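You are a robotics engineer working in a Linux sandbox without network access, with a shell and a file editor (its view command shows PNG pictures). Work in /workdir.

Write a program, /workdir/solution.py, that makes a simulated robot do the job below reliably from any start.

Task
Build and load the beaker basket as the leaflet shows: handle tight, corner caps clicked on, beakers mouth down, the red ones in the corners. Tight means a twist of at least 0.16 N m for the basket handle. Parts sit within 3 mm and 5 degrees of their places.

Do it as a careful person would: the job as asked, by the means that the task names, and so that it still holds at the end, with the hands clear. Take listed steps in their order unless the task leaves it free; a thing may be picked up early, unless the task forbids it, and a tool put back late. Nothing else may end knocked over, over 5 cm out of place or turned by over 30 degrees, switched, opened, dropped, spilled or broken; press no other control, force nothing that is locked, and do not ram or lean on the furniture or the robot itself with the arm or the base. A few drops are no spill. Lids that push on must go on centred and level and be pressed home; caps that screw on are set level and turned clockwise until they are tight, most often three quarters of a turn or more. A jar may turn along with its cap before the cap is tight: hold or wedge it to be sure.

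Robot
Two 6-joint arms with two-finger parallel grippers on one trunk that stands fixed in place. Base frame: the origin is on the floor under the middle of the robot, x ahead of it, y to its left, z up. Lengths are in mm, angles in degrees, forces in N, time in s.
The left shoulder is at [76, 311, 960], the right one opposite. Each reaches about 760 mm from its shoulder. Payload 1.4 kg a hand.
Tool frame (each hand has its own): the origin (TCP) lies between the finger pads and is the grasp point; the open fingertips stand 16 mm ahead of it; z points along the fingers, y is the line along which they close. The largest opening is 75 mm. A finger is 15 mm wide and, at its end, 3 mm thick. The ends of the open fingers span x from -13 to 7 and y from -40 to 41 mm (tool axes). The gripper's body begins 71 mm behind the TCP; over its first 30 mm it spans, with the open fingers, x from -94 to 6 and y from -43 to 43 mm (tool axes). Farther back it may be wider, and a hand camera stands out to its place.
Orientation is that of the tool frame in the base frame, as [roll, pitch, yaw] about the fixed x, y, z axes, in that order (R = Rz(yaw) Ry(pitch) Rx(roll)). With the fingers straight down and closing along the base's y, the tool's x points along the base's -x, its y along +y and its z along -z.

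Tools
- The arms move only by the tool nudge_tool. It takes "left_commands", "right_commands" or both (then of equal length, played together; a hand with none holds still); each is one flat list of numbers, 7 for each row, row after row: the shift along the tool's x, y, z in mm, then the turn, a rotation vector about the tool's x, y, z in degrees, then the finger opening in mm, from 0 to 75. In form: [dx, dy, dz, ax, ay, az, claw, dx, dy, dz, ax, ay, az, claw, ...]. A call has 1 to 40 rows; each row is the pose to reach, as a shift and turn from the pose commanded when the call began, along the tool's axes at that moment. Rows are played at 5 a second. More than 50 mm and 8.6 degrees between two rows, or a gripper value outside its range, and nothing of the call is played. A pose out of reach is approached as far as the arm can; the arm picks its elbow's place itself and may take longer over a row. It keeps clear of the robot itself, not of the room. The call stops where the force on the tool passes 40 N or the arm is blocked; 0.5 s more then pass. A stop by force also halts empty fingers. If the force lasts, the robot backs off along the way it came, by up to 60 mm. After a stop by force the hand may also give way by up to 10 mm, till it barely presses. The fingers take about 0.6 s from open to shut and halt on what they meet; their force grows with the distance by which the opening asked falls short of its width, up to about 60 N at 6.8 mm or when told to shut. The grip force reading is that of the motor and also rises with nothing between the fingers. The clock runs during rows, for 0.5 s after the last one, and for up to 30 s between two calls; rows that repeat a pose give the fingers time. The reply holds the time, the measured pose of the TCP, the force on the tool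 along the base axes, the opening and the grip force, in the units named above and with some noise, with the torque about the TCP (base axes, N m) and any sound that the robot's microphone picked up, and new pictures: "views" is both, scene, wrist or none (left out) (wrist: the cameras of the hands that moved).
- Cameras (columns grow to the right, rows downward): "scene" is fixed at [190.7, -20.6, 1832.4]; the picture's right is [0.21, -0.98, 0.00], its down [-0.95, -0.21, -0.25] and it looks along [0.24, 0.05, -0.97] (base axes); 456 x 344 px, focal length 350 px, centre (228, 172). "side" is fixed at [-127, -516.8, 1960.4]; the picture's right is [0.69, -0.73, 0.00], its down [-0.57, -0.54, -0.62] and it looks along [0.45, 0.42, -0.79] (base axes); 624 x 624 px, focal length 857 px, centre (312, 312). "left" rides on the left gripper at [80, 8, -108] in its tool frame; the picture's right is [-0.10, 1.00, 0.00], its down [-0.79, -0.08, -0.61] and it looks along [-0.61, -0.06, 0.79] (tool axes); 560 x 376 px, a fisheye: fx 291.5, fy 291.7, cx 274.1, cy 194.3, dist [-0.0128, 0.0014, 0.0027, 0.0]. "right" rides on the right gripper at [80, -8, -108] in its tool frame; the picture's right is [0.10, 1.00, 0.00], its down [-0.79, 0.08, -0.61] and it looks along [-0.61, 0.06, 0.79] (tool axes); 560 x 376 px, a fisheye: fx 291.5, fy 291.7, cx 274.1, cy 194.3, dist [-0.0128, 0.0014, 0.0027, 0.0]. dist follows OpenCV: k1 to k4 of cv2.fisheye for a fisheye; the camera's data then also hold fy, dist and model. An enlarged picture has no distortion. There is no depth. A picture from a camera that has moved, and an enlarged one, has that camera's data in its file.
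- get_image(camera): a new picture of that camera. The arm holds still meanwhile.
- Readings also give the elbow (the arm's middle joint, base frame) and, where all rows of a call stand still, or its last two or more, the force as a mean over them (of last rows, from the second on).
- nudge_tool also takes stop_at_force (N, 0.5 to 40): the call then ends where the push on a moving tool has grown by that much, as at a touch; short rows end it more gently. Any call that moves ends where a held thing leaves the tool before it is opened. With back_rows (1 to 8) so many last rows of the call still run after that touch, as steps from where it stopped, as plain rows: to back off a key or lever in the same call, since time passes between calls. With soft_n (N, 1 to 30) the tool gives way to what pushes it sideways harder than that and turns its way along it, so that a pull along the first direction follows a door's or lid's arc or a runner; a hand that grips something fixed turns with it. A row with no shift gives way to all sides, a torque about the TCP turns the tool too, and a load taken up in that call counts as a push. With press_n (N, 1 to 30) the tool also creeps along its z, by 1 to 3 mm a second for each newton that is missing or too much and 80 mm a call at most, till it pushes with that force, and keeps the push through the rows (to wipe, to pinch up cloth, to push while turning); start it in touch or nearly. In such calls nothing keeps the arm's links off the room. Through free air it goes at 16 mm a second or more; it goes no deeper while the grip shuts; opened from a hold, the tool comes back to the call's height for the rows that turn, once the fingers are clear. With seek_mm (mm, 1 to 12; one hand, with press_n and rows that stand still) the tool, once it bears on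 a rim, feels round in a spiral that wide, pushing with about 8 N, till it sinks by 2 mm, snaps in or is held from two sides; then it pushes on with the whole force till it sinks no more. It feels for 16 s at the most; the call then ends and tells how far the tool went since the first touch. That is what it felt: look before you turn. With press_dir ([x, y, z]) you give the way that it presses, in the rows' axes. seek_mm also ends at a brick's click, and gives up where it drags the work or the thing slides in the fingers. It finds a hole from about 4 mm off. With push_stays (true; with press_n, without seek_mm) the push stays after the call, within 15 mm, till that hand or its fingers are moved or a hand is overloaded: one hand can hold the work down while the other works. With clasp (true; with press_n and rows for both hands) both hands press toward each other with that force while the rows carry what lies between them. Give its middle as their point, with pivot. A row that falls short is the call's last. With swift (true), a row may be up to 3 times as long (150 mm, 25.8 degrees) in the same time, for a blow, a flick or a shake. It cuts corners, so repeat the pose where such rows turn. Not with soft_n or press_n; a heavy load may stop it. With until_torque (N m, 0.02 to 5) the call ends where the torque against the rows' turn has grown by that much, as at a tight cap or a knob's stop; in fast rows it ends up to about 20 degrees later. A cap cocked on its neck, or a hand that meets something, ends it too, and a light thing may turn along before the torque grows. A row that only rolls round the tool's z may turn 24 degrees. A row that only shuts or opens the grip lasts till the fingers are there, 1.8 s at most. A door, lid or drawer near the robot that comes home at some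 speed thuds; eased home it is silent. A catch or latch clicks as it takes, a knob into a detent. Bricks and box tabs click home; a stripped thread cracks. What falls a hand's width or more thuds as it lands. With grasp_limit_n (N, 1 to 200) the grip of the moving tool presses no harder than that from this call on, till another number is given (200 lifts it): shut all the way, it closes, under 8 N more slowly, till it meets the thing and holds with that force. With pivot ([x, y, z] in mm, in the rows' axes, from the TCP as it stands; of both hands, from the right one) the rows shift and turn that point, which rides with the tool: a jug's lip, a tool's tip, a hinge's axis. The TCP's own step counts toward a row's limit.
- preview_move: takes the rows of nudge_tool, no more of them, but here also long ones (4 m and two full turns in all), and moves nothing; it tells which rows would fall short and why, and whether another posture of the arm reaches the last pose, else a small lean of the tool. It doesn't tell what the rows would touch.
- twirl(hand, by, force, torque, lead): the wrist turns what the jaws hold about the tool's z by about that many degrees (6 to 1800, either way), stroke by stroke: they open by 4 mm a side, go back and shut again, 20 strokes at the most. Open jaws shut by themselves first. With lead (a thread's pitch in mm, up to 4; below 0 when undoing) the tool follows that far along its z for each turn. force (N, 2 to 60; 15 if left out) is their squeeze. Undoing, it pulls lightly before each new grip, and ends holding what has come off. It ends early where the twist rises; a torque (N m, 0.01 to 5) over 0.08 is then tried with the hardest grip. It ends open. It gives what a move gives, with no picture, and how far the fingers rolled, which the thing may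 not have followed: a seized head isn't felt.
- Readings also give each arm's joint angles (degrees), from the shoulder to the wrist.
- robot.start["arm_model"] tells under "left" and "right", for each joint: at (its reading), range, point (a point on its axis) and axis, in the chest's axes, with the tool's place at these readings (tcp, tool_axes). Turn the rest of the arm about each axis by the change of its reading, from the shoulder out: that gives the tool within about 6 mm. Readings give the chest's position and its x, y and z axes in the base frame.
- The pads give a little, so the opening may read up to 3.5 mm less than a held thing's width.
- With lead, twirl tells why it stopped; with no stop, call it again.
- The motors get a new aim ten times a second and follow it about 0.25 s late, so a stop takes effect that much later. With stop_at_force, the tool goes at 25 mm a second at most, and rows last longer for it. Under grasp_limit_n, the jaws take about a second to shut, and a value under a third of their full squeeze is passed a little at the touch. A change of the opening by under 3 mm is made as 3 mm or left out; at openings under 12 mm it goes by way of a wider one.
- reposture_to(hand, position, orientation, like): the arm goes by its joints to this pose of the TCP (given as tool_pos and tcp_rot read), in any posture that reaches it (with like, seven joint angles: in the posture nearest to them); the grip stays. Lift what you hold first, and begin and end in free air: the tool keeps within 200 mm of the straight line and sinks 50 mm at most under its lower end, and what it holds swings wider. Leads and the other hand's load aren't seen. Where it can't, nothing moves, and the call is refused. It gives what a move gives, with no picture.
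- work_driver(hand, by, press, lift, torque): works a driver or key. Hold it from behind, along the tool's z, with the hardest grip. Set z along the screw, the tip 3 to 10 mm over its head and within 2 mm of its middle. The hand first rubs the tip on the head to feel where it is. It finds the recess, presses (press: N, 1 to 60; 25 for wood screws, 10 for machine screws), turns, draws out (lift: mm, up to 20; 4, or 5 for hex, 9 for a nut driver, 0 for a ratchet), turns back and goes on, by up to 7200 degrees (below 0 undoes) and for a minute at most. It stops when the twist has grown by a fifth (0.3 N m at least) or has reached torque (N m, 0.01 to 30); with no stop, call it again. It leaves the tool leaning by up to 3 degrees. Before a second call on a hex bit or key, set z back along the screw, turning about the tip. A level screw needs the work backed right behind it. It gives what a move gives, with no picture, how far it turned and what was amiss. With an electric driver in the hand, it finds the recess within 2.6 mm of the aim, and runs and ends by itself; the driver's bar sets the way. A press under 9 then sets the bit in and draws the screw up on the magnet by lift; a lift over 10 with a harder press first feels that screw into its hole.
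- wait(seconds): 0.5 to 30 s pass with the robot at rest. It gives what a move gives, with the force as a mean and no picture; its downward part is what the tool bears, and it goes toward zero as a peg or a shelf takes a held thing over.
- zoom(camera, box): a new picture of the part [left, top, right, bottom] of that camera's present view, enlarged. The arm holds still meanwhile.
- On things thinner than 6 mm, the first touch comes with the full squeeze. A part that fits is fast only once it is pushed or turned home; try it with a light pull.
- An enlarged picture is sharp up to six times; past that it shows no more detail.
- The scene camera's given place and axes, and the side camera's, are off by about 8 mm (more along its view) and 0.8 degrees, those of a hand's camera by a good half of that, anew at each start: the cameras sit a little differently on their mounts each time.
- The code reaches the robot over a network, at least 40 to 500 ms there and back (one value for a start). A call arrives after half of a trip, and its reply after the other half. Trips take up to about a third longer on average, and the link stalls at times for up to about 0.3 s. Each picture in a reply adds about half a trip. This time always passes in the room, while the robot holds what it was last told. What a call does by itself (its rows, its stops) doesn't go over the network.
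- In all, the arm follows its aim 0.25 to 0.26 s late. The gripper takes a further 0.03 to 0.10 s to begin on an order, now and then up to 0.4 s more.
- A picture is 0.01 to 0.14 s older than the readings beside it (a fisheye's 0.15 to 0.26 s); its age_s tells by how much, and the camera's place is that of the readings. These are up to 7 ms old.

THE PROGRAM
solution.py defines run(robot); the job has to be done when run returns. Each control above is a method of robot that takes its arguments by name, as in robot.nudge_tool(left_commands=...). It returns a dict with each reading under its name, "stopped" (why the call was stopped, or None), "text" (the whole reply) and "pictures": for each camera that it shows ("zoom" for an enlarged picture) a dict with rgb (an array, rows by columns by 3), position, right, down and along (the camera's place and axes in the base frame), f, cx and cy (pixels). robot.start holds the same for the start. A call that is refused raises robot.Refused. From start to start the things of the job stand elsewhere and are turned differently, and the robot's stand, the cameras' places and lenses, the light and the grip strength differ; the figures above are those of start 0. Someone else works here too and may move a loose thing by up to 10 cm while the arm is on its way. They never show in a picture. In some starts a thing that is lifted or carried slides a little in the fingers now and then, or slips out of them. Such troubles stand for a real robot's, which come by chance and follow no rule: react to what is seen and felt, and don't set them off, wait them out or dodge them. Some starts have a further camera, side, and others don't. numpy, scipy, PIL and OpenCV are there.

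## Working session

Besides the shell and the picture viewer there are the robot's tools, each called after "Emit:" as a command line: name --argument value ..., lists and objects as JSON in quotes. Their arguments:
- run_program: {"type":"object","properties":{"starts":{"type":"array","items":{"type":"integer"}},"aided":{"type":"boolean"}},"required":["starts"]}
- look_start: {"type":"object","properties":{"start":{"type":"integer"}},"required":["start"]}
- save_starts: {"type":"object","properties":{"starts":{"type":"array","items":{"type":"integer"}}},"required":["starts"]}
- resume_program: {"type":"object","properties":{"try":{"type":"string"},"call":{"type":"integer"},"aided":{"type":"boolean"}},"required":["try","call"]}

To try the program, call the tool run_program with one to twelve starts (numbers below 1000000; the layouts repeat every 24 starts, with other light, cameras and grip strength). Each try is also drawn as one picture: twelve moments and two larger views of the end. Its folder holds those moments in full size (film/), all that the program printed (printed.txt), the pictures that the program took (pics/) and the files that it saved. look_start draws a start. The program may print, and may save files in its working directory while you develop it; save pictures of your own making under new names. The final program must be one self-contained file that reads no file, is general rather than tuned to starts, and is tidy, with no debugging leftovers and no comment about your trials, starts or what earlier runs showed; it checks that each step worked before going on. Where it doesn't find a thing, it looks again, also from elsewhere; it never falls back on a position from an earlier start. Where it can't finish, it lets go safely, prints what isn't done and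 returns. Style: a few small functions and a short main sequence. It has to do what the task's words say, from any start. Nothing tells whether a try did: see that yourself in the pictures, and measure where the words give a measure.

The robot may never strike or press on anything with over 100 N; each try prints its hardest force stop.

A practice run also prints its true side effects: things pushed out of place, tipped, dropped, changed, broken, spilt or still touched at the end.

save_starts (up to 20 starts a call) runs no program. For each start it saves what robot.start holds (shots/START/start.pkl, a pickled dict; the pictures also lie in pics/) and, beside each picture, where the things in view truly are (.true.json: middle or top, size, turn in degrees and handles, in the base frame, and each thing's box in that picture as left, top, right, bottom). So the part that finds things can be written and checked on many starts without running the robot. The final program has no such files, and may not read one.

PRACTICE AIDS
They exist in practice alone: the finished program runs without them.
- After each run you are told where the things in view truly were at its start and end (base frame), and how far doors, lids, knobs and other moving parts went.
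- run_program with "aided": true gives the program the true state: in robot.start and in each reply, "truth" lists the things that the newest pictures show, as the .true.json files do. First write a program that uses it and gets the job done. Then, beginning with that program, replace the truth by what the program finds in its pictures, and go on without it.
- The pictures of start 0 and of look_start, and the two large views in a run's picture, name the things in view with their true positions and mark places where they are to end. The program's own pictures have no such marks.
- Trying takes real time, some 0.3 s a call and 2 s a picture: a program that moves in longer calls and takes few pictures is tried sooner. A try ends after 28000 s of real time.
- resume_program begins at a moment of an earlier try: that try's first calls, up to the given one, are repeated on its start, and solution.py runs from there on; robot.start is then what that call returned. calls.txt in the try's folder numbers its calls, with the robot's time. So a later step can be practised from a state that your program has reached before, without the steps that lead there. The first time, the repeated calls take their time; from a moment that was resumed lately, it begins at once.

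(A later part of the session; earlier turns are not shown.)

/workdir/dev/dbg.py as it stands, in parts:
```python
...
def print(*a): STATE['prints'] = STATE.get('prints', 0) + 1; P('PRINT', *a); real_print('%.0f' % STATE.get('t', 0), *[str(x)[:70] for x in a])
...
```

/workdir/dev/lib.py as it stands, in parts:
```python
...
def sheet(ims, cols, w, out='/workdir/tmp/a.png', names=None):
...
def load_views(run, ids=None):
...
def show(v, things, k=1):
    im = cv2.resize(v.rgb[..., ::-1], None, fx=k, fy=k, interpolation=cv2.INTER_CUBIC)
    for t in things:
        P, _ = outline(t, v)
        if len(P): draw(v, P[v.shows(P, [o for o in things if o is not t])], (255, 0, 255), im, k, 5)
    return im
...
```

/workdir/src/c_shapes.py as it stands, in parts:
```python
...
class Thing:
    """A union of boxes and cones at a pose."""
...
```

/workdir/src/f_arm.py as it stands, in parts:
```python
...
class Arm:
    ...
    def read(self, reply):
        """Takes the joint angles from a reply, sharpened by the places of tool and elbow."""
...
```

```bash
cd /workdir
grep -v -E "learn|stops so far" runs/027_start31/out.txt | awk '$1>270 && $1<400' | cut -c1-260 | tail -32; echo ======; grep -v -E "learn|stops so far" runs/027_start28/out.txt | awk '($1>325 && $1<420) || ($1>945 && $1<1060)' | grep -v "refit.*0.0. " | cut -c1-330 | head -60
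```

```text
 317.3   align 0 calls [ 0.89 -0.71 -0.39] -> [ 0.89 -0.71 -0.39 -0.04 -0.14 -0.31]
 319.6   grip (0, 40) 3.2 33.5
 322.1   line [  64.71 -259.71   64.  ] err [-0.35  0.15 -1.83 -0.02  0.03  0.06]
 328.5   refit teal [72, 73, 74] 0.85 149 at [-32.11   0.87 102.03] moved [-0.04 -0.05  0.44 -0.13  0.05  0.23]
 328.5   refit teal [72, 73, 74] 0.85 151 at [-32.09   1.18 102.52] moved [-0.01  0.27  0.93 -0.47  0.14  0.31]
 332.9   line [-31.08   0.53  65.36] err [ 0.95 -0.39 -0.64 -0.1   0.05 -0.13]
 336.7   align 3 calls [  0.06   0.06 -10.03] -> [-0.31 -0.58  0.33 -0.16 -0.18  0.02]
 336.7   refit teal [75, 76, 77] 0.84 161 at [-32.14  -0.47  91.87] moved [-0.06  0.36  0.63  0.44  0.09  0.06]
 336.7   refit teal [75, 76, 77] 0.85 160 at [-32.12  -0.21  92.2 ] moved [-0.04  0.61  0.96  0.51  0.1   0.09]
 340.3   align 1 calls [ 0.25 -1.59 -0.04] -> [-0.66  0.37  0.65 -0.11 -0.15  0.23]
 340.3   refit teal [78, 79, 80] 0.85 157 at [-31.29  -2.05  91.29] moved [ 0.09  0.06  0.16 -0.1  -0.03 -0.03]
 340.3   refit teal [78, 79, 80] 0.85 158 at [-31.3   -2.    91.39] moved [ 0.08  0.11  0.26 -0.1  -0.02 -0.03]
 345.4   line [-32.54  -3.19  36.74] err [-0.51  2.39  0.77  0.7   0.1   0.1 ]
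 345.4   BASKET [-1.12 -1.39 -0.09] share 0.78 0.78 1
 345.4   refit teal [81, 82, 83] 0.78 132 at [-31.74  -4.16  62.11] moved [ 0.17  0.49 -0.81  1.45  0.26  0.  ]
 345.4   refit teal [81, 82, 83] 0.80 135 at [-31.87  -3.35  61.19] moved [ 0.04  1.35 -1.69  2.11  0.29 -0.09]
 349.8   line [-32.35  -1.97   9.51] err [-0.23 -0.64  3.51  0.07 -0.04  0.1 ]
 352.4   push [-0. -0. -8.] [-32.35  -1.97   9.51] -> [-31.75  -3.84   7.7 ] F 
 352.4   refit teal [84, 85, 86] 0.83 103 at [-32.1   -2.83  33.73] moved [-0.15  0.63 -0.    0.12 -0.22  0.13]
 352.4   refit teal [84, 85, 86] 0.84 99 at [-31.98  -2.02  33.18] moved [-0.02  1.44 -0.54  0.52 -0.68  0.07]
 355.7   grip (14.7,) 14.2 0.0
 358.0   line [-33.77  -5.7   95.06] err [-1.03 -0.64  0.56  0.03 -0.08  0.03]
 358.0   refit teal [87, 88, 89] 0.87 132 at [-31.53  -2.95  32.12] moved [ 0.57 -0.13  0.12  0.01 -0.58 -0.17]
 358.0   SITS teal [ 0.59 -1.62  0.12] tilt 0.8
 358.0   TRUE divider [-32.  -2.  32.] yaw 90.0 tilt 0
 358.0 CHECKPOINT 207 4
 358.0 PRINT Setback: no way to bring a handle to its place
 368.0   line [-32.83  -5.55 119.7 ] err [ 0.79  0.31  2.18  0.11  0.08 -0.07]
 394.8   refit black [90, 91, 92, 93, 94, 95] 0.22 570 at [ 0.65 -0.3  62.86] moved [ 1.77  1.08  0.36  0.02  0.14 -0.  ]
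 394.8 seek False [96, 97, 98, 99, 100, 101] [('red', 30, 257, 37), ('red', 151, 265, 37), ('red', -23, 176, 38), ('red', -109, 175, 38), ('blu', 148, 177, 38), ('blu', 55, 156, 37), ('blu', -54, 281, 37), ('blu', -136, 274, 37), ('gre', -58, -207, 10), ('gre'
 394.8 CHECKPOINT 221 4
 394.8 PRINT Setback: no way to bring a handle to its place
======
 336.1   line [ -76.18 -141.61   40.03] err [ 0.21  1.57 -0.13  0.13  0.14  0.02]
 339.4   align 3 calls [  3.4    2.01 -25.26] -> [-0.8  -0.12 -0.5   0.52 -0.36  0.01]
 341.4   line [ -76.5  -141.89   15.42] err [-0.12  1.28 -0.74  0.06  0.14  0.05]
 341.4   align 0 calls [ 0.12 -1.28  0.74] -> [ 0.12 -1.28  0.74 -0.06 -0.14 -0.05]
 343.1   grip (0, 45) 31.0 44.1
 345.1 STOP left stopped in row 6 (left hand): the held thing left the tool; the commanded pose is now the measured one [-1.0, 1.3, -1.8] [-0.03, -0.04, -0.01] 0.0
 346.0 PRINT Setback: stopped in row 6 (left hand): the held thing left the tool; the commanded pose is now the measured one
 347.3   grip (12.0,) 12.0 0.0
 349.5   line [ -76.88 -139.53  114.74] err [-0.18  1.06 -2.77  0.1   0.18  0.12]
 380.0 seek False [68, 69, 70, 71] [('red', 140, 258, 37), ('red', -167, 96, 36), ('red', -105, 179, 37), ('red', 63, 272, 36), ('blu', 101, 185, 36), ('blu', -120, 271, 36), ('blu', -33, 295, 36), ('blu', -3, 180, 36), ('gre', 142, -88, 10), ('gre', -136, -119, 9), ('gre', -84, -287, 10), ('gre', -138, -49, 9), ('bla', -60, -18
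 380.0 CHECKPOINT 204 4
 380.0 PLAN black [ 0.  0. 10.]  left from [ -59.91 -185.9    15.55] tilt -60 cost 9.3 at [ 0.  0. 95.] rooms [6.19 6.48] open 44.0 q [ 43.  61.  61.  37.  68. -57.] [10. 61. 70. 49. 28. 92.]
 396.5   line [ -47.8  -143.17   41.66] err [ 1.79  1.16 -0.04 -0.03  0.07  0.11]
 398.2   align 2 calls [ -1.04   5.44 -27.99] -> [-0.88 -0.36 -0.28  0.37 -0.4   0.03]
 400.1   line [ -49.35 -143.88   16.35] err [ 0.24  0.44 -1.35 -0.09  0.    0.01]
 400.1   align 0 calls [-0.24 -0.44  1.35] -> [-0.24 -0.44  1.35  0.09 -0.   -0.01]
 401.6   grip (0, 45) 30.6 42.9
 403.9   line [ -72.98 -233.91   69.15] err [-0.52  2.53 -5.73  0.46  0.58  0.11]
 416.6   refit black [74, 75] 0.63 163 at [  0.14   2.19 129.81] moved [-0.42 -0.34  4.69  0.74 -1.68 -0.04]
 419.0   align 1 calls [-0.07 -3.6  -4.58] -> [-1.08 -1.2   2.2  -0.   -0.08  0.3 ]
 945.5 KEY heard 'snap'
 945.5   push [ -0.  -0. -17.] [-105.46  100.73   51.24] -> [-105.68  100.44   50.08] F snap
 946.9   grip (29.3,) 29.8 0.0
 949.0   line [-103.72  102.07  116.54] err [ 1.68  2.19  2.71  0.23 -0.15 -0.05]
 949.0   TRUE juice beaker [-167.   96.   36.] yaw 86.0 tilt 180
 949.0 CHECKPOINT 536 9
 949.0 PLAN red [ 54.61 -63.83   6.  ]  right from [-166.65   95.56   36.32] tilt 30 cost 4.8 at [ 0.  0. 58.] rooms [12.93  4.26] open 60.0 q [ 57.  44.  87.  20.  82. -12.] [ 28.  55.  65.  31.  83. -11.]
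 955.6   refit red [138, 139] 0.90 115 at [-166.86   96.38   36.61] moved [-0.22  0.82  0.3   0.28 -0.51  0.24]
 958.6   line [-166.71   96.26   83.92] err [ 0.15 -0.12  1.31 -0.17  0.07  0.09]
 958.6   align 1 calls [ -3.57   1.85 -20.71] -> [-0.14  0.12 -1.31  0.17 -0.07 -0.09]
 960.5   line [-166.11   96.31   58.85] err [ 0.75 -0.07  0.23 -0.02  0.25 -0.28]
 960.5   align 0 calls [-0.75  0.07 -0.23] -> [-0.75  0.07 -0.23  0.02 -0.25  0.28]
 963.0   grip (0, 18) 37.7 14.6
 965.3   line [-165.48   96.47   61.6 ] err [ 1.27  0.13 -1.01 -0.    0.08 -0.07]
 967.9 STOP right stopped in row 6 (right hand): the held thing left the tool; the commanded pose is now the measured one [1.1, 0.8, -0.4] [0.06, -0.03, 0.04] 16.9
 967.9 KEY heard 'thud, thud'
 968.7 PRINT Setback: stopped in row 6 (right hand): the held thing left the tool; the commanded pose is now the measured one
 970.0   grip (12.0,) 12.0 0.1
 995.4 seek False [144, 145, 146, 147] [('red', 140, 259, 36), ('red', 63, 271, 36), ('red', -44, 219, 36), ('blu', -120, 270, 36), ('blu', 101, 185, 36), ('blu', -4, 180, 37), ('blu', -35, 294, 36)]
 995.4 seek True  [('red', 140, 259, 36), ('red', 63, 271, 36), ('red', -45, 219, 36), ('blu', -120, 270, 37), ('blu', 100, 184, 36), ('blu', -4, 180, 37), ('blu', -36, 294, 37)]
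1019.9 seek False [154, 155, 156, 157, 158, 159] [('red', 64, 271, 36), ('red', 140, 258, 36), ('red', -45, 219, 37), ('blu', -119, 270, 36), ('blu', -4, 180, 37), ('blu', 101, 184, 36), ('blu', -35, 294, 37)]
1019.9 seek True  [('red', 63, 271, 36), ('red', 140, 258, 37), ('red', -45, 219, 37), ('blu', -120, 270, 36), ('blu', -4, 180, 37), ('blu', 101, 184, 36), ('blu', -36, 294, 37)]
1058.1 seek False [169, 170, 171, 172, 173, 174, 175, 176, 177] [('red', -45, 219, 37), ('red', 64, 271, 37), ('red', 140, 258, 36), ('blu', 101, 184, 36), ('blu', -3, 180, 36), ('blu', -119, 270, 37), ('blu', -35, 294, 37)]
1058.1 seek True  [('red', -45, 219, 37), ('red', 63, 271, 37), ('red', 140, 258, 37), ('blu', 101, 184, 36), ('blu', -3, 180, 36), ('blu', -119, 270, 37), ('blu', -35, 294, 37)]
1058.1 CHECKPOINT 579 9
1058.1 PLAN red [ 54.61 -63.83   6.  ]  left from [ 63.36 270.68  36.98] tilt 35 cost 5.0 at [ 0.  0. 58.] rooms [12.83  4.58] open 60.0 q [-2. 38. 99.  9. 87. -0.] [32. 56. 64. 25. 84. -5.]
```

```bash
cd /workdir && grep "seek" runs/027_start31/out.txt | sed 's/.*\[(.red/... /; s/.*gre/gre/' | head -4; python3 - <<'EOF'
exec(open('/workdir/dev/lib.py').read())
L=pickle.load(open('runs/027_start31/log.pkl','rb'))
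S=[e for e in L if e['what']=='seek']
for e in S[:4]:
    for k,T in e['loose']:
        if k=='black': print(e['ids'],Thing(k,T).centre,np.degrees(np.arctan2(T[1,2],T[0,2])))
ims=[]
for e in (S[0],[s for s in S if s['ids']][1]):
    V=load_views('027_start31',e['ids']); th=[Thing(k,T) for k,T in e['loose'] if k=='black']
    for i in e['ids'][::2]: ims.append(show(V[i],th,1))
sheet(ims,3,560)
EOF
```

```text
gre', -175, 151, 9), ('bla', 141, -68, 15)]
gre', -175, 151, 8), ('bla', 146, -63, 14)]
gre', -175, 151, 8), ('bla', 146, -62, 15)]
gre', -173, 150, 9), ('bla', 146, -62, 15)]
[6, 7, 8, 9, 10, 11] [141.34 -68.31  14.55] 89.67871465141214
[96, 97, 98, 99, 100, 101] [145.84 -62.64  14.13] 90.26861539816727
[108, 109, 110, 111, 112, 113] [145.72 -62.28  14.69] 90.29399550476336
[120, 121, 122, 123, 124, 125] [145.77 -62.44  14.64] 90.2341213234825
```

View /workdir/tmp/a.png

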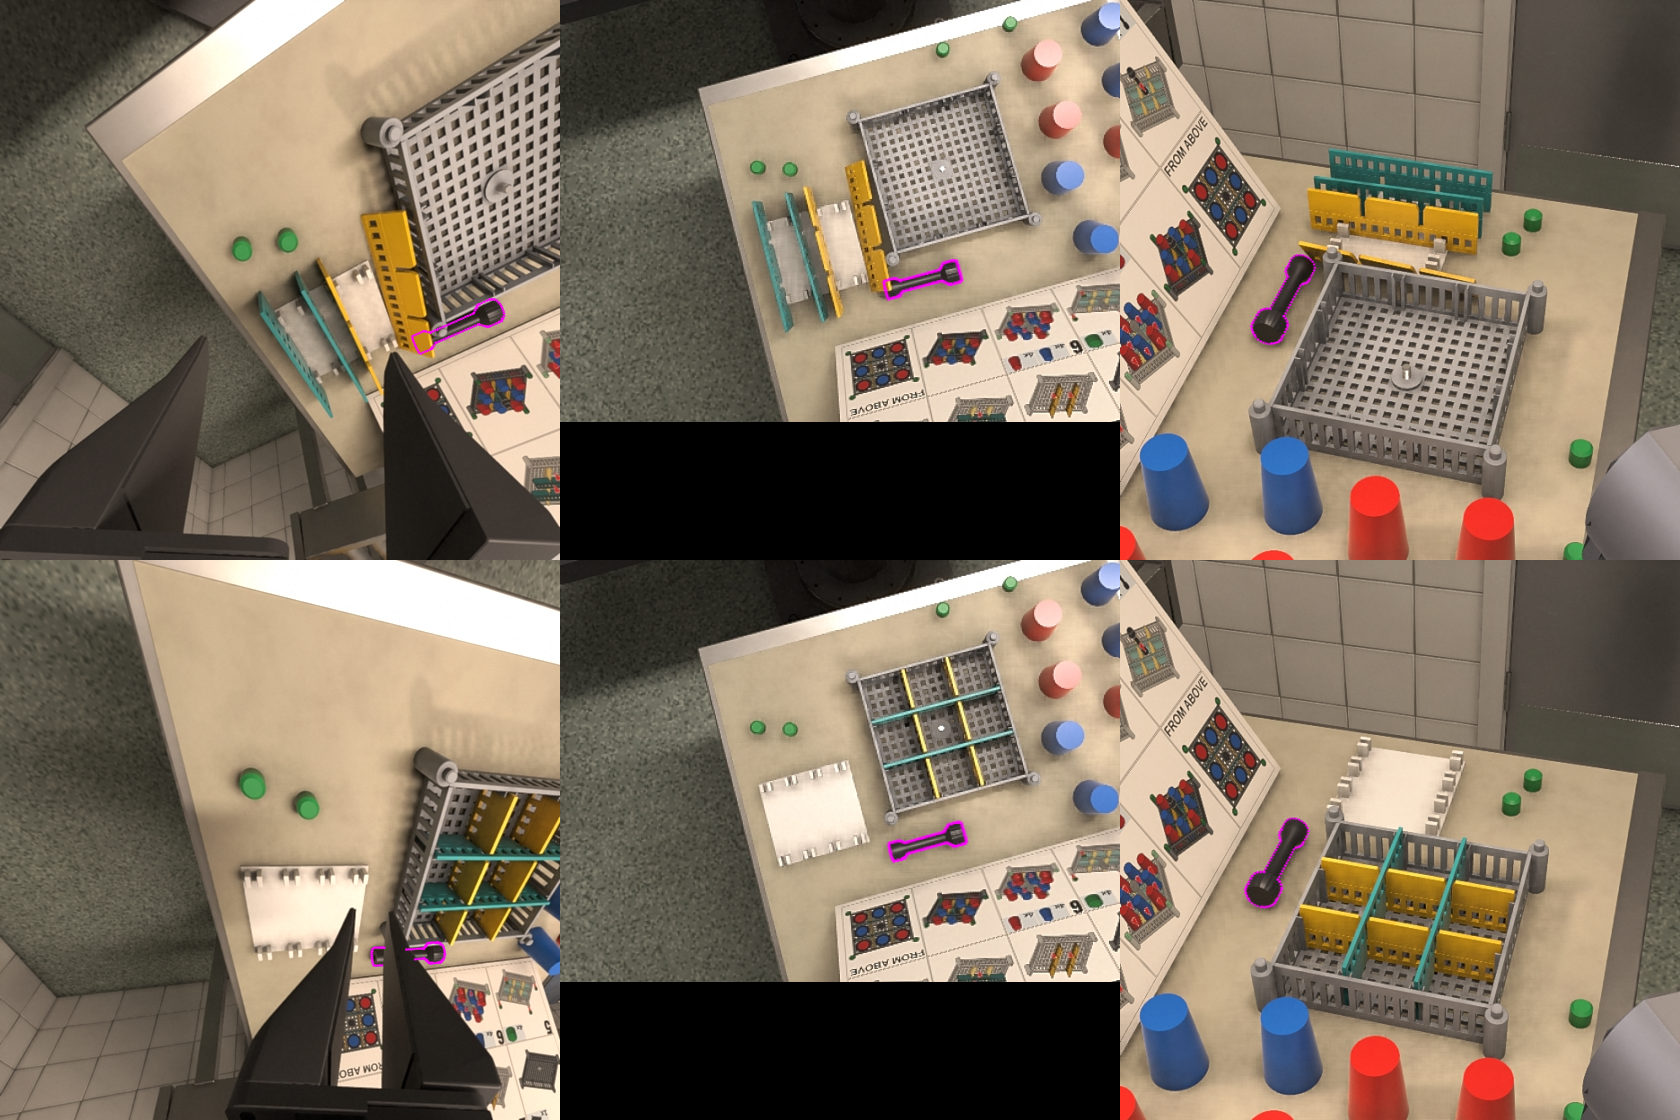

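```bash
cd /workdir && ls && wc -l src/*.py
```

```text
__pycache__
dev
pics
runs
shots
solution.py
src
src_023
start0
tmp
   21 src/a_head.py
  114 src/b_geometry.py
   92 src/c_shapes.py
  244 src/d_views.py
  148 src/e_parts.py
  303 src/f_arm.py
  102 src/g_plan.py
  283 src/h_cell.py
  267 src/i_skills.py
   81 src/j_main.py
 1655 total
```

```bash
cd /workdir && cat src/a_head.py src/b_geometry.py src/c_shapes.py src/g_plan.py
```

```text
"""Builds and loads the beaker basket: dividers, handle, corner caps, beakers.

All places are in the basket's frame (origin on the table under its middle). Each arm measures
its own errors on pictures of the basket; the parts are found as outlines in the pictures.
"""
from collections import Counter
from contextlib import suppress
from functools import cache

import cv2
import numpy as np
from scipy.spatial import cKDTree
from scipy.spatial.transform import Rotation

cv2.setNumThreads(1)


class Trouble(Exception):
    """A step did not work out."""


# ---------------------------------------------------------------- geometry

X, Y, Z = np.eye(3)
DOWN = np.diag([-1., 1, -1])


def turn(axis, angle):
    """Rotation matrices about a coordinate axis (0, 1, 2), for any shape of angles in degrees."""
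    a = np.radians(np.asarray(angle, float))
    R = np.zeros(a.shape + (3, 3))
    i, j = (axis + 1) % 3, (axis + 2) % 3
    R[..., axis, axis] = 1
    R[..., i, i] = R[..., j, j] = np.cos(a)
    R[..., j, i] = np.sin(a)
    R[..., i, j] = -np.sin(a)
    return R


def rot(v):
    return cv2.Rodrigues(np.radians(np.asarray(v, float)))[0]


def rotvec(R):
    return np.degrees(Rotation.from_matrix(R).as_rotvec())


def pose(R=np.eye(3), p=(0, 0, 0)):
    R, p = np.asarray(R, float), np.asarray(p, float)
    T = np.zeros(np.broadcast_shapes(R.shape[:-2], p.shape[:-1]) + (4, 4))
    T[..., :3, :3], T[..., :3, 3], T[..., 3, 3] = R, p, 1
    return T


def inv(T):
    return np.linalg.inv(T)


def apply(T, P):
    return np.asarray(P, float) @ np.swapaxes(T[..., :3, :3], -1, -2) + (T[..., None, :3, 3] if T.ndim > 2 else T[:3, 3])


def shifted(T, d):
    return pose(p=d) @ T


def nudged(T, x, centre):
    """T turned by x[3:] about centre and shifted by x[:3]."""
    R = rot(x[3:6])
    return pose(R, centre - R @ centre + x[:3]) @ T


def offset(A, B, centre):
    """The nudge about centre that takes pose B to pose A."""
    D = A @ inv(B)
    return np.r_[apply(D, centre) - centre, rotvec(D[:3, :3])]


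def unit(v):
    return v / (np.linalg.norm(v, axis=-1, keepdims=True) + 1e-9)


def norm(v):
    return np.linalg.norm(v, axis=-1)


def outside(a, b):
    """Signed distance from a square corner, given the distances beyond its two faces."""
    return np.hypot(np.maximum(a, 0), np.maximum(b, 0)) + np.minimum(np.maximum(a, b), 0)


def aim(yaw, tilt, lean=0):
    """Fingers down, then turned by yaw, tilted away from the camera's side and leant sideways."""
    return turn(2, yaw) @ DOWN @ turn(1, -np.asarray(tilt, float)) @ turn(0, lean)


# ---------------------------------------------------------------- the arm's links

SHOULDER, UPPER, FORE, WRIST, HAND = 20., 264., np.array([245., 0, 60]), 74., np.array([44., 0, 166.3])
JOINTS = [0, 1, 3, 4, 5, 6]


def links(q, sign):
    """Tool pose, joint points and joint axes from the shoulder's foot; sign is 1 for the right arm."""
    q = np.asarray(q, float)
    R0 = turn(2, sign * q[..., 0])
    R3 = R0 @ turn(1, q[..., 1:4].sum(-1) - 180)
    R4 = R3 @ turn(0, sign * (90 - q[..., 4]))
    R = R4 @ turn(2, -sign * q[..., 5]) @ DOWN
    p1 = R0 @ (SHOULDER * X)
    p2 = p1 + R0 @ turn(1, q[..., 1]) @ (UPPER * Z)
    p3 = p2 + R0 @ turn(1, q[..., 1] + q[..., 2] - 90) @ FORE
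    p4 = p3 - R3 @ (WRIST * Z)
    axes = [sign * R0[..., 2]] + [R0[..., 1]] * 3 + [-sign * R3[..., 0], -sign * R4[..., 2]]
    return pose(R, p4 + R @ HAND), np.stack([0 * p1, p1, p2, p3, p4, p4], -2), np.stack(axes, -2)


def solve_links(T, sign):
    """Joint angles for tool poses, elbow up; an elbow angle of 0 marks a pose out of reach."""
    w = T[..., :3, 3] - T[..., :3, :3] @ HAND
    yaw = np.degrees(np.arctan2(w[..., 1], w[..., 0]))
    M = turn(2, -yaw) @ T[..., :3, :3] @ DOWN
    pitch = np.arctan2(M[..., 0, 2], M[..., 2, 2])
    r = np.hypot(w[..., 0], w[..., 1]) - SHOULDER + WRIST * np.sin(pitch)
    h = w[..., 2] + WRIST * np.cos(pitch)
    fore = norm(FORE)
    c = (r * r + h * h - UPPER ** 2 - fore ** 2) / (2 * UPPER * fore)
    bend = np.arccos(np.clip(c, -1, 1))
    q1 = np.degrees(np.arctan2(r, h) - np.arctan2(fore * np.sin(bend), UPPER + fore * np.cos(bend)))
    q2 = np.degrees(bend + np.arctan2(FORE[2], FORE[0]))
    return np.stack([sign * yaw, q1, np.where(c < 1, q2, 0), np.degrees(pitch) + 180 - q1 - q2,
                     90 + sign * np.degrees(np.arcsin(np.clip(M[..., 1, 2], -1, 1))),
                     -sign * np.degrees(np.arctan2(M[..., 1, 0], M[..., 1, 1]))], -1)


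# ---------------------------------------------------------------- shapes

def box(z0, z1, half_x, half_y, x=0, y=0):
    return x, y, z0, z1, half_x, half_y, 0, 0


def cone(z0, z1, r0, r1, x=0, y=0):
    return x, y, z0, z1, 0, 0, r0, r1


FLOOR, RIM, WALL, PITCH, SLOT, CELL, POST, PEG, BOSS, STUD = 6, 50, 91, 12.714, 31, 62, 100, 60, 10, 24
CORNERS = [(1, -1), (1, 1), (-1, -1), (-1, 1)]
SIDES = [(1, 0), (0, -1), (0, 1), (-1, 0)]
DIVIDER, BEAKER = [box(0, 52, 90, 2)], [cone(0, 72, 24.5, 18)]
SHAPES = {
    'yellow': DIVIDER, 'teal': DIVIDER, 'red': BEAKER, 'blue': BEAKER,
    'green': [cone(0, 16, 9.75, 9.75), cone(16, 19, 9.75, 6.9)],
    'black': [cone(0, 15, 12.8, 12.8), cone(15, 22, 12.8, 7.6), cone(22, 78.5, 7.6, 7.6), cone(78.5, 87, 7.6, 15.5),
              cone(87, 101.5, 15.5, 15.5), cone(101.5, 105, 15.5, 13.2)],
    'basket': [box(0, RIM, 2, WALL + 4, x=s * (WALL + 2)) for s in (-1, 1)]
    + [box(0, RIM, WALL + 4, 2, y=s * (WALL + 2)) for s in (-1, 1)]
    + [cone(0, top, r, r, a * POST, b * POST) for a, b in CORNERS for top, r in ((RIM, 9.3), (PEG, 4.9))]
    + [cone(0, BOSS, 14, 14), cone(0, STUD, 4, 4), box(0, FLOOR, WALL, WALL)],
}


def ring(count):
    angle = np.arange(count) * 2 * np.pi / count
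    return np.c_[np.cos(angle), np.sin(angle), np.zeros(count)]


def vertices(piece):
    x, y, z0, z1, half_x, half_y, r0, r1 = piece
    if r0:
        return np.vstack([ring(40) * r0 + (x, y, z0), ring(40) * r1 + (x, y, z1)])
    return np.array([(x + a * half_x, y + b * half_y, z) for a, b in CORNERS for z in (z0, z1)], float)


class Thing:
    """A union of boxes and cones at a pose."""

    def __init__(self, kind, T=np.eye(4), pieces=None):
        self.kind, self.pose = kind, T
        self.pieces = np.array(SHAPES[kind] if pieces is None else pieces, float)
        self.hulls = [vertices(piece) for piece in self.pieces]
        self.height = self.pieces[:, 3].max()
        self.radius = norm(np.vstack(self.hulls) - Z * self.height / 2).max()
        self.round = bool(self.pieces[0, 6])

    @property
    def centre(self):
        return apply(self.pose, Z * self.height / 2)

    def points(self):
        return apply(self.pose, np.vstack(self.hulls))

    def skin(self):
        """Points spread over the surface, in the thing's own frame."""
        if self.round:
            ends = [(hull[:40:5], hull[40::5]) for hull in self.hulls]
            return np.vstack([a + (b - a) * t for a, b in ends for t in np.linspace(.1, .9, int(np.ptp([a, b], 0)[0, 2] / 18) + 2)])
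        return np.array([(x, 0, z) for x in np.linspace(-88, 88, 13) for z in (2, 18, 34, 50)])

    def distance(self, P):
        """Signed distance of points from the surface."""
        Q = apply(inv(self.pose), P)[..., None, :]
        x, y, z0, z1, half_x, half_y, r0, r1 = self.pieces.T
        side = outside(np.abs(Q[..., 0] - x) - half_x, np.abs(Q[..., 1] - y) - half_y)
        side -= r0 + (r1 - r0) * np.clip((Q[..., 2] - z0) / (z1 - z0), 0, 1)
        return outside(side, np.maximum(z0 - Q[..., 2], Q[..., 2] - z1)).min(-1)

    def may_hide(self, other, eye):
        ray = other.centre - eye
        along = np.clip((self.centre - eye) @ ray / (ray @ ray), 0, 1)
        return norm(eye + along * ray - self.centre) < self.radius + other.radius

    def hides(self, P, eye):
        """Which points the pieces' boxes hide from the eye."""
        x, y, z0, z1, half_x, half_y, r0, r1 = self.pieces.T
        r = .4 * (r0 + r1) - .3
        low, high = np.c_[x - half_x - r, y - half_y - r, z0], np.c_[x + half_x + r, y + half_y + r, z1 - .3]
        back = inv(self.pose)
        Q = apply(back, P)[:, None]
        ray = apply(back, eye) - Q + 1e-7
        a, b = (low - Q) / ray, (high - Q) / ray
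        return (np.minimum(np.maximum(a, b).min(2), 1) > np.maximum(np.minimum(a, b).max(2), 0)).any(1)


LEAFLET = Thing('leaflet', pose(turn(1, 25), (185, -10, 0)), [box(0, 260, 10, 200, 10)])
RACK = Thing('rack', pose(p=(65, -206, 0)), [box(0, 24, 70, 66)])


# ---------------------------------------------------------------- choosing a grip

LIFT, KNOB = 62, 95
WIDTHS = {'yellow': 4, 'teal': 4, 'red': 40, 'blue': 40, 'green': 20, 'black': 31}


@cache
def grips(kind):
    """Tool poses in a thing's frame, closing along its y, and what each costs. The dear ones are for awkward cases."""
    usual, other = np.arange(-70, 71, 5), np.arange(30, 331, 10)
    if kind in ('yellow', 'teal'):
        ways = [((x, 0, z), aim(0, range(-20, 61, 5)), abs(x) / 25 + (z - 42) / 3) for x in (0, -15, 15, -48, 48) for z in (42, 46)]
    elif kind == 'black':
        ways = [((0, 0, KNOB), aim(0, range(-95, 96, 5)), 0)]
        ways += [((0, 0, 8), turn(0, skew) @ aim(0, np.r_[-140:-85:5, 90:145:5]), 20 + abs(skew) / 15) for skew in (0, -15, 15)]
    elif kind == 'green':
        ways = [(Z * (5 + 7 * np.abs(aim(0, usual)[:, 2]).sum(1, keepdims=True)), aim(0, usual), 0)]
        ways += [(10 * Z - 4 * aim(0, other)[..., 2], aim(0, other), 8)]
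    else:
        ways = [(58 * Z, aim(0, usual), 0), (63 * Z, aim(0, usual), 1.5), (48 * Z - 5 * aim(0, other)[..., 2], aim(0, other), 8)]
    return (np.concatenate([pose(R, point - R @ PAD) for point, R, _ in ways]),
            np.concatenate([np.full(len(R), cost) for _, R, cost in ways]))


def stances(thing):
    """The poses that the thing may be taken to have, by its symmetry; a leaning divider rights itself in the grip."""
    T, up = thing.pose, thing.pose[:3, 2]
    if thing.round and abs(up[2]) > .8:
        R = turn(2, np.arange(0, 360, 10)) @ turn(0, 0 if up[2] > 0 else 180)
        return pose(R, thing.centre - R @ Z * thing.height / 2)
    if thing.round:
        side = unit(np.cross(Z, up))
        return pose(np.c_[np.cross(side, up), side, up], T[:3, 3]) @ pose(turn(2, np.add.outer([0, 180], [0, -8, 8, -18, 18]).ravel()))
    roll = np.degrees(np.arcsin(T[2, 1]))
    R = turn(0, -roll * (np.array([0, .4, .8]) if abs(roll) > 12 else np.ones(1)))
    return (T @ pose(R, 43 * (Z - R @ Z)) @ pose(turn(2, [[0], [180]]))).reshape(-1, 4, 4)


def rising(T):
    """The way out for a thing in this pose."""
    return np.where(T[..., 2:3, 2] > .8, T[..., :3, 2], Z)


class Approach:
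    """How one arm best takes or leaves a thing, for each of its grips: cost, the thing's stance and the opening."""

    def __init__(self, arm, thing, others, leaving, allowed):
        self.arm, self.thing = arm, thing
        grip, self.stances = grips(thing.kind)[0], stances(thing)
        T, up = self.stances[:, None] @ grip, rising(self.stances)[:, None]
        q, high = arm.solve(T), arm.solve(shifted(T, LIFT * up))
        margin = np.minimum(reachable(q), reachable(high))
        tilt = np.degrees(np.arccos(-T[..., 2, 2].clip(-1, 1)))
        cost = (tilt / 40) ** 2 + 4 / np.maximum(margin + 2, 2) + (q[..., 5] / 110) ** 2 + ((q[..., 4] - 90) / 70) ** 2
        cost += (np.maximum(72 - q[..., 2], 0) / (14 if leaving else 22)) ** 2
        cost += thing.round * (T[..., 2, 1] / .15) ** 2
        cost += sum(2 * np.exp(-(norm(q - posture) / 20) ** 2) for posture in arm.balks)
        able = (margin > 1) & (tilt < 72) & (q[..., 0] > -35) & (q[..., 0] < 75) & allowed
        able &= cost <= np.sort(np.where(able, cost, 99), 0)[min(11, len(cost) - 1)]
        room, opening = np.full(cost.shape, -9.), np.zeros(cost.shape)
        for gap in (5,) if leaving else (10, 6.5, 4, 2.5):
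            wide = WIDTHS[thing.kind] + 2 * gap
            todo = able & (room < gap)
            if todo.any():
                stages = [(0, wide), (.2, wide), (.5, wide)] + [(up, WIDTHS[thing.kind] - 2) for up in (.1, .35, .65)]
                free = np.min([arm.clearance(q[todo] + (high - q)[todo] * up, span, others, table=False) for up, span in stages], 0)
                if not leaving:
                    free = np.minimum(free, 1.3 * arm.clearance(q[todo], wide, [thing], table=False))
                free[arm.clearance(q[todo], wide, []) < 1.5] = -9
                opening[todo] = np.where(free > room[todo], wide, opening[todo])
                room[todo] = np.maximum(free, room[todo])
        cost = np.where(room > -1.5, cost + 12 / np.maximum(room + 1, 1) + 10 * np.maximum(.5 - room, 0), np.inf)
        self.stance = cost.argmin(0)
        best = self.stance, np.arange(len(grip))
        self.cost, self.opening, self.room = cost[best], opening[best], room[best]


class Move:
    """One arm's best way of taking a thing from where it is to a place."""

    def __init__(self, take, leave):
        self.arm, self.thing, self.place = take.arm, take.thing, leave.thing
        poses, cost = grips(self.thing.kind)
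        total = cost + take.cost + leave.cost
        k = total.argmin()
        self.cost, self.grip, self.opening = total[k], poses[k], take.opening[k]
        self.start, self.turn = take.stances[take.stance[k]], inv(self.place.pose) @ leave.stances[leave.stance[k]]
        self.rooms = take.room[k], leave.room[k]

    @property
    def end(self):
        return self.place.pose @ self.turn

    def reverse(self):
        """Makes the place that the thing came from its goal."""
        self.place, self.turn = Thing(self.thing.kind, self.start), np.eye(4)


def best_move(takes, leaves):
    return min((Move(take, leave) for take in takes for leave in leaves if take.arm is leave.arm), key=lambda move: move.cost)
```

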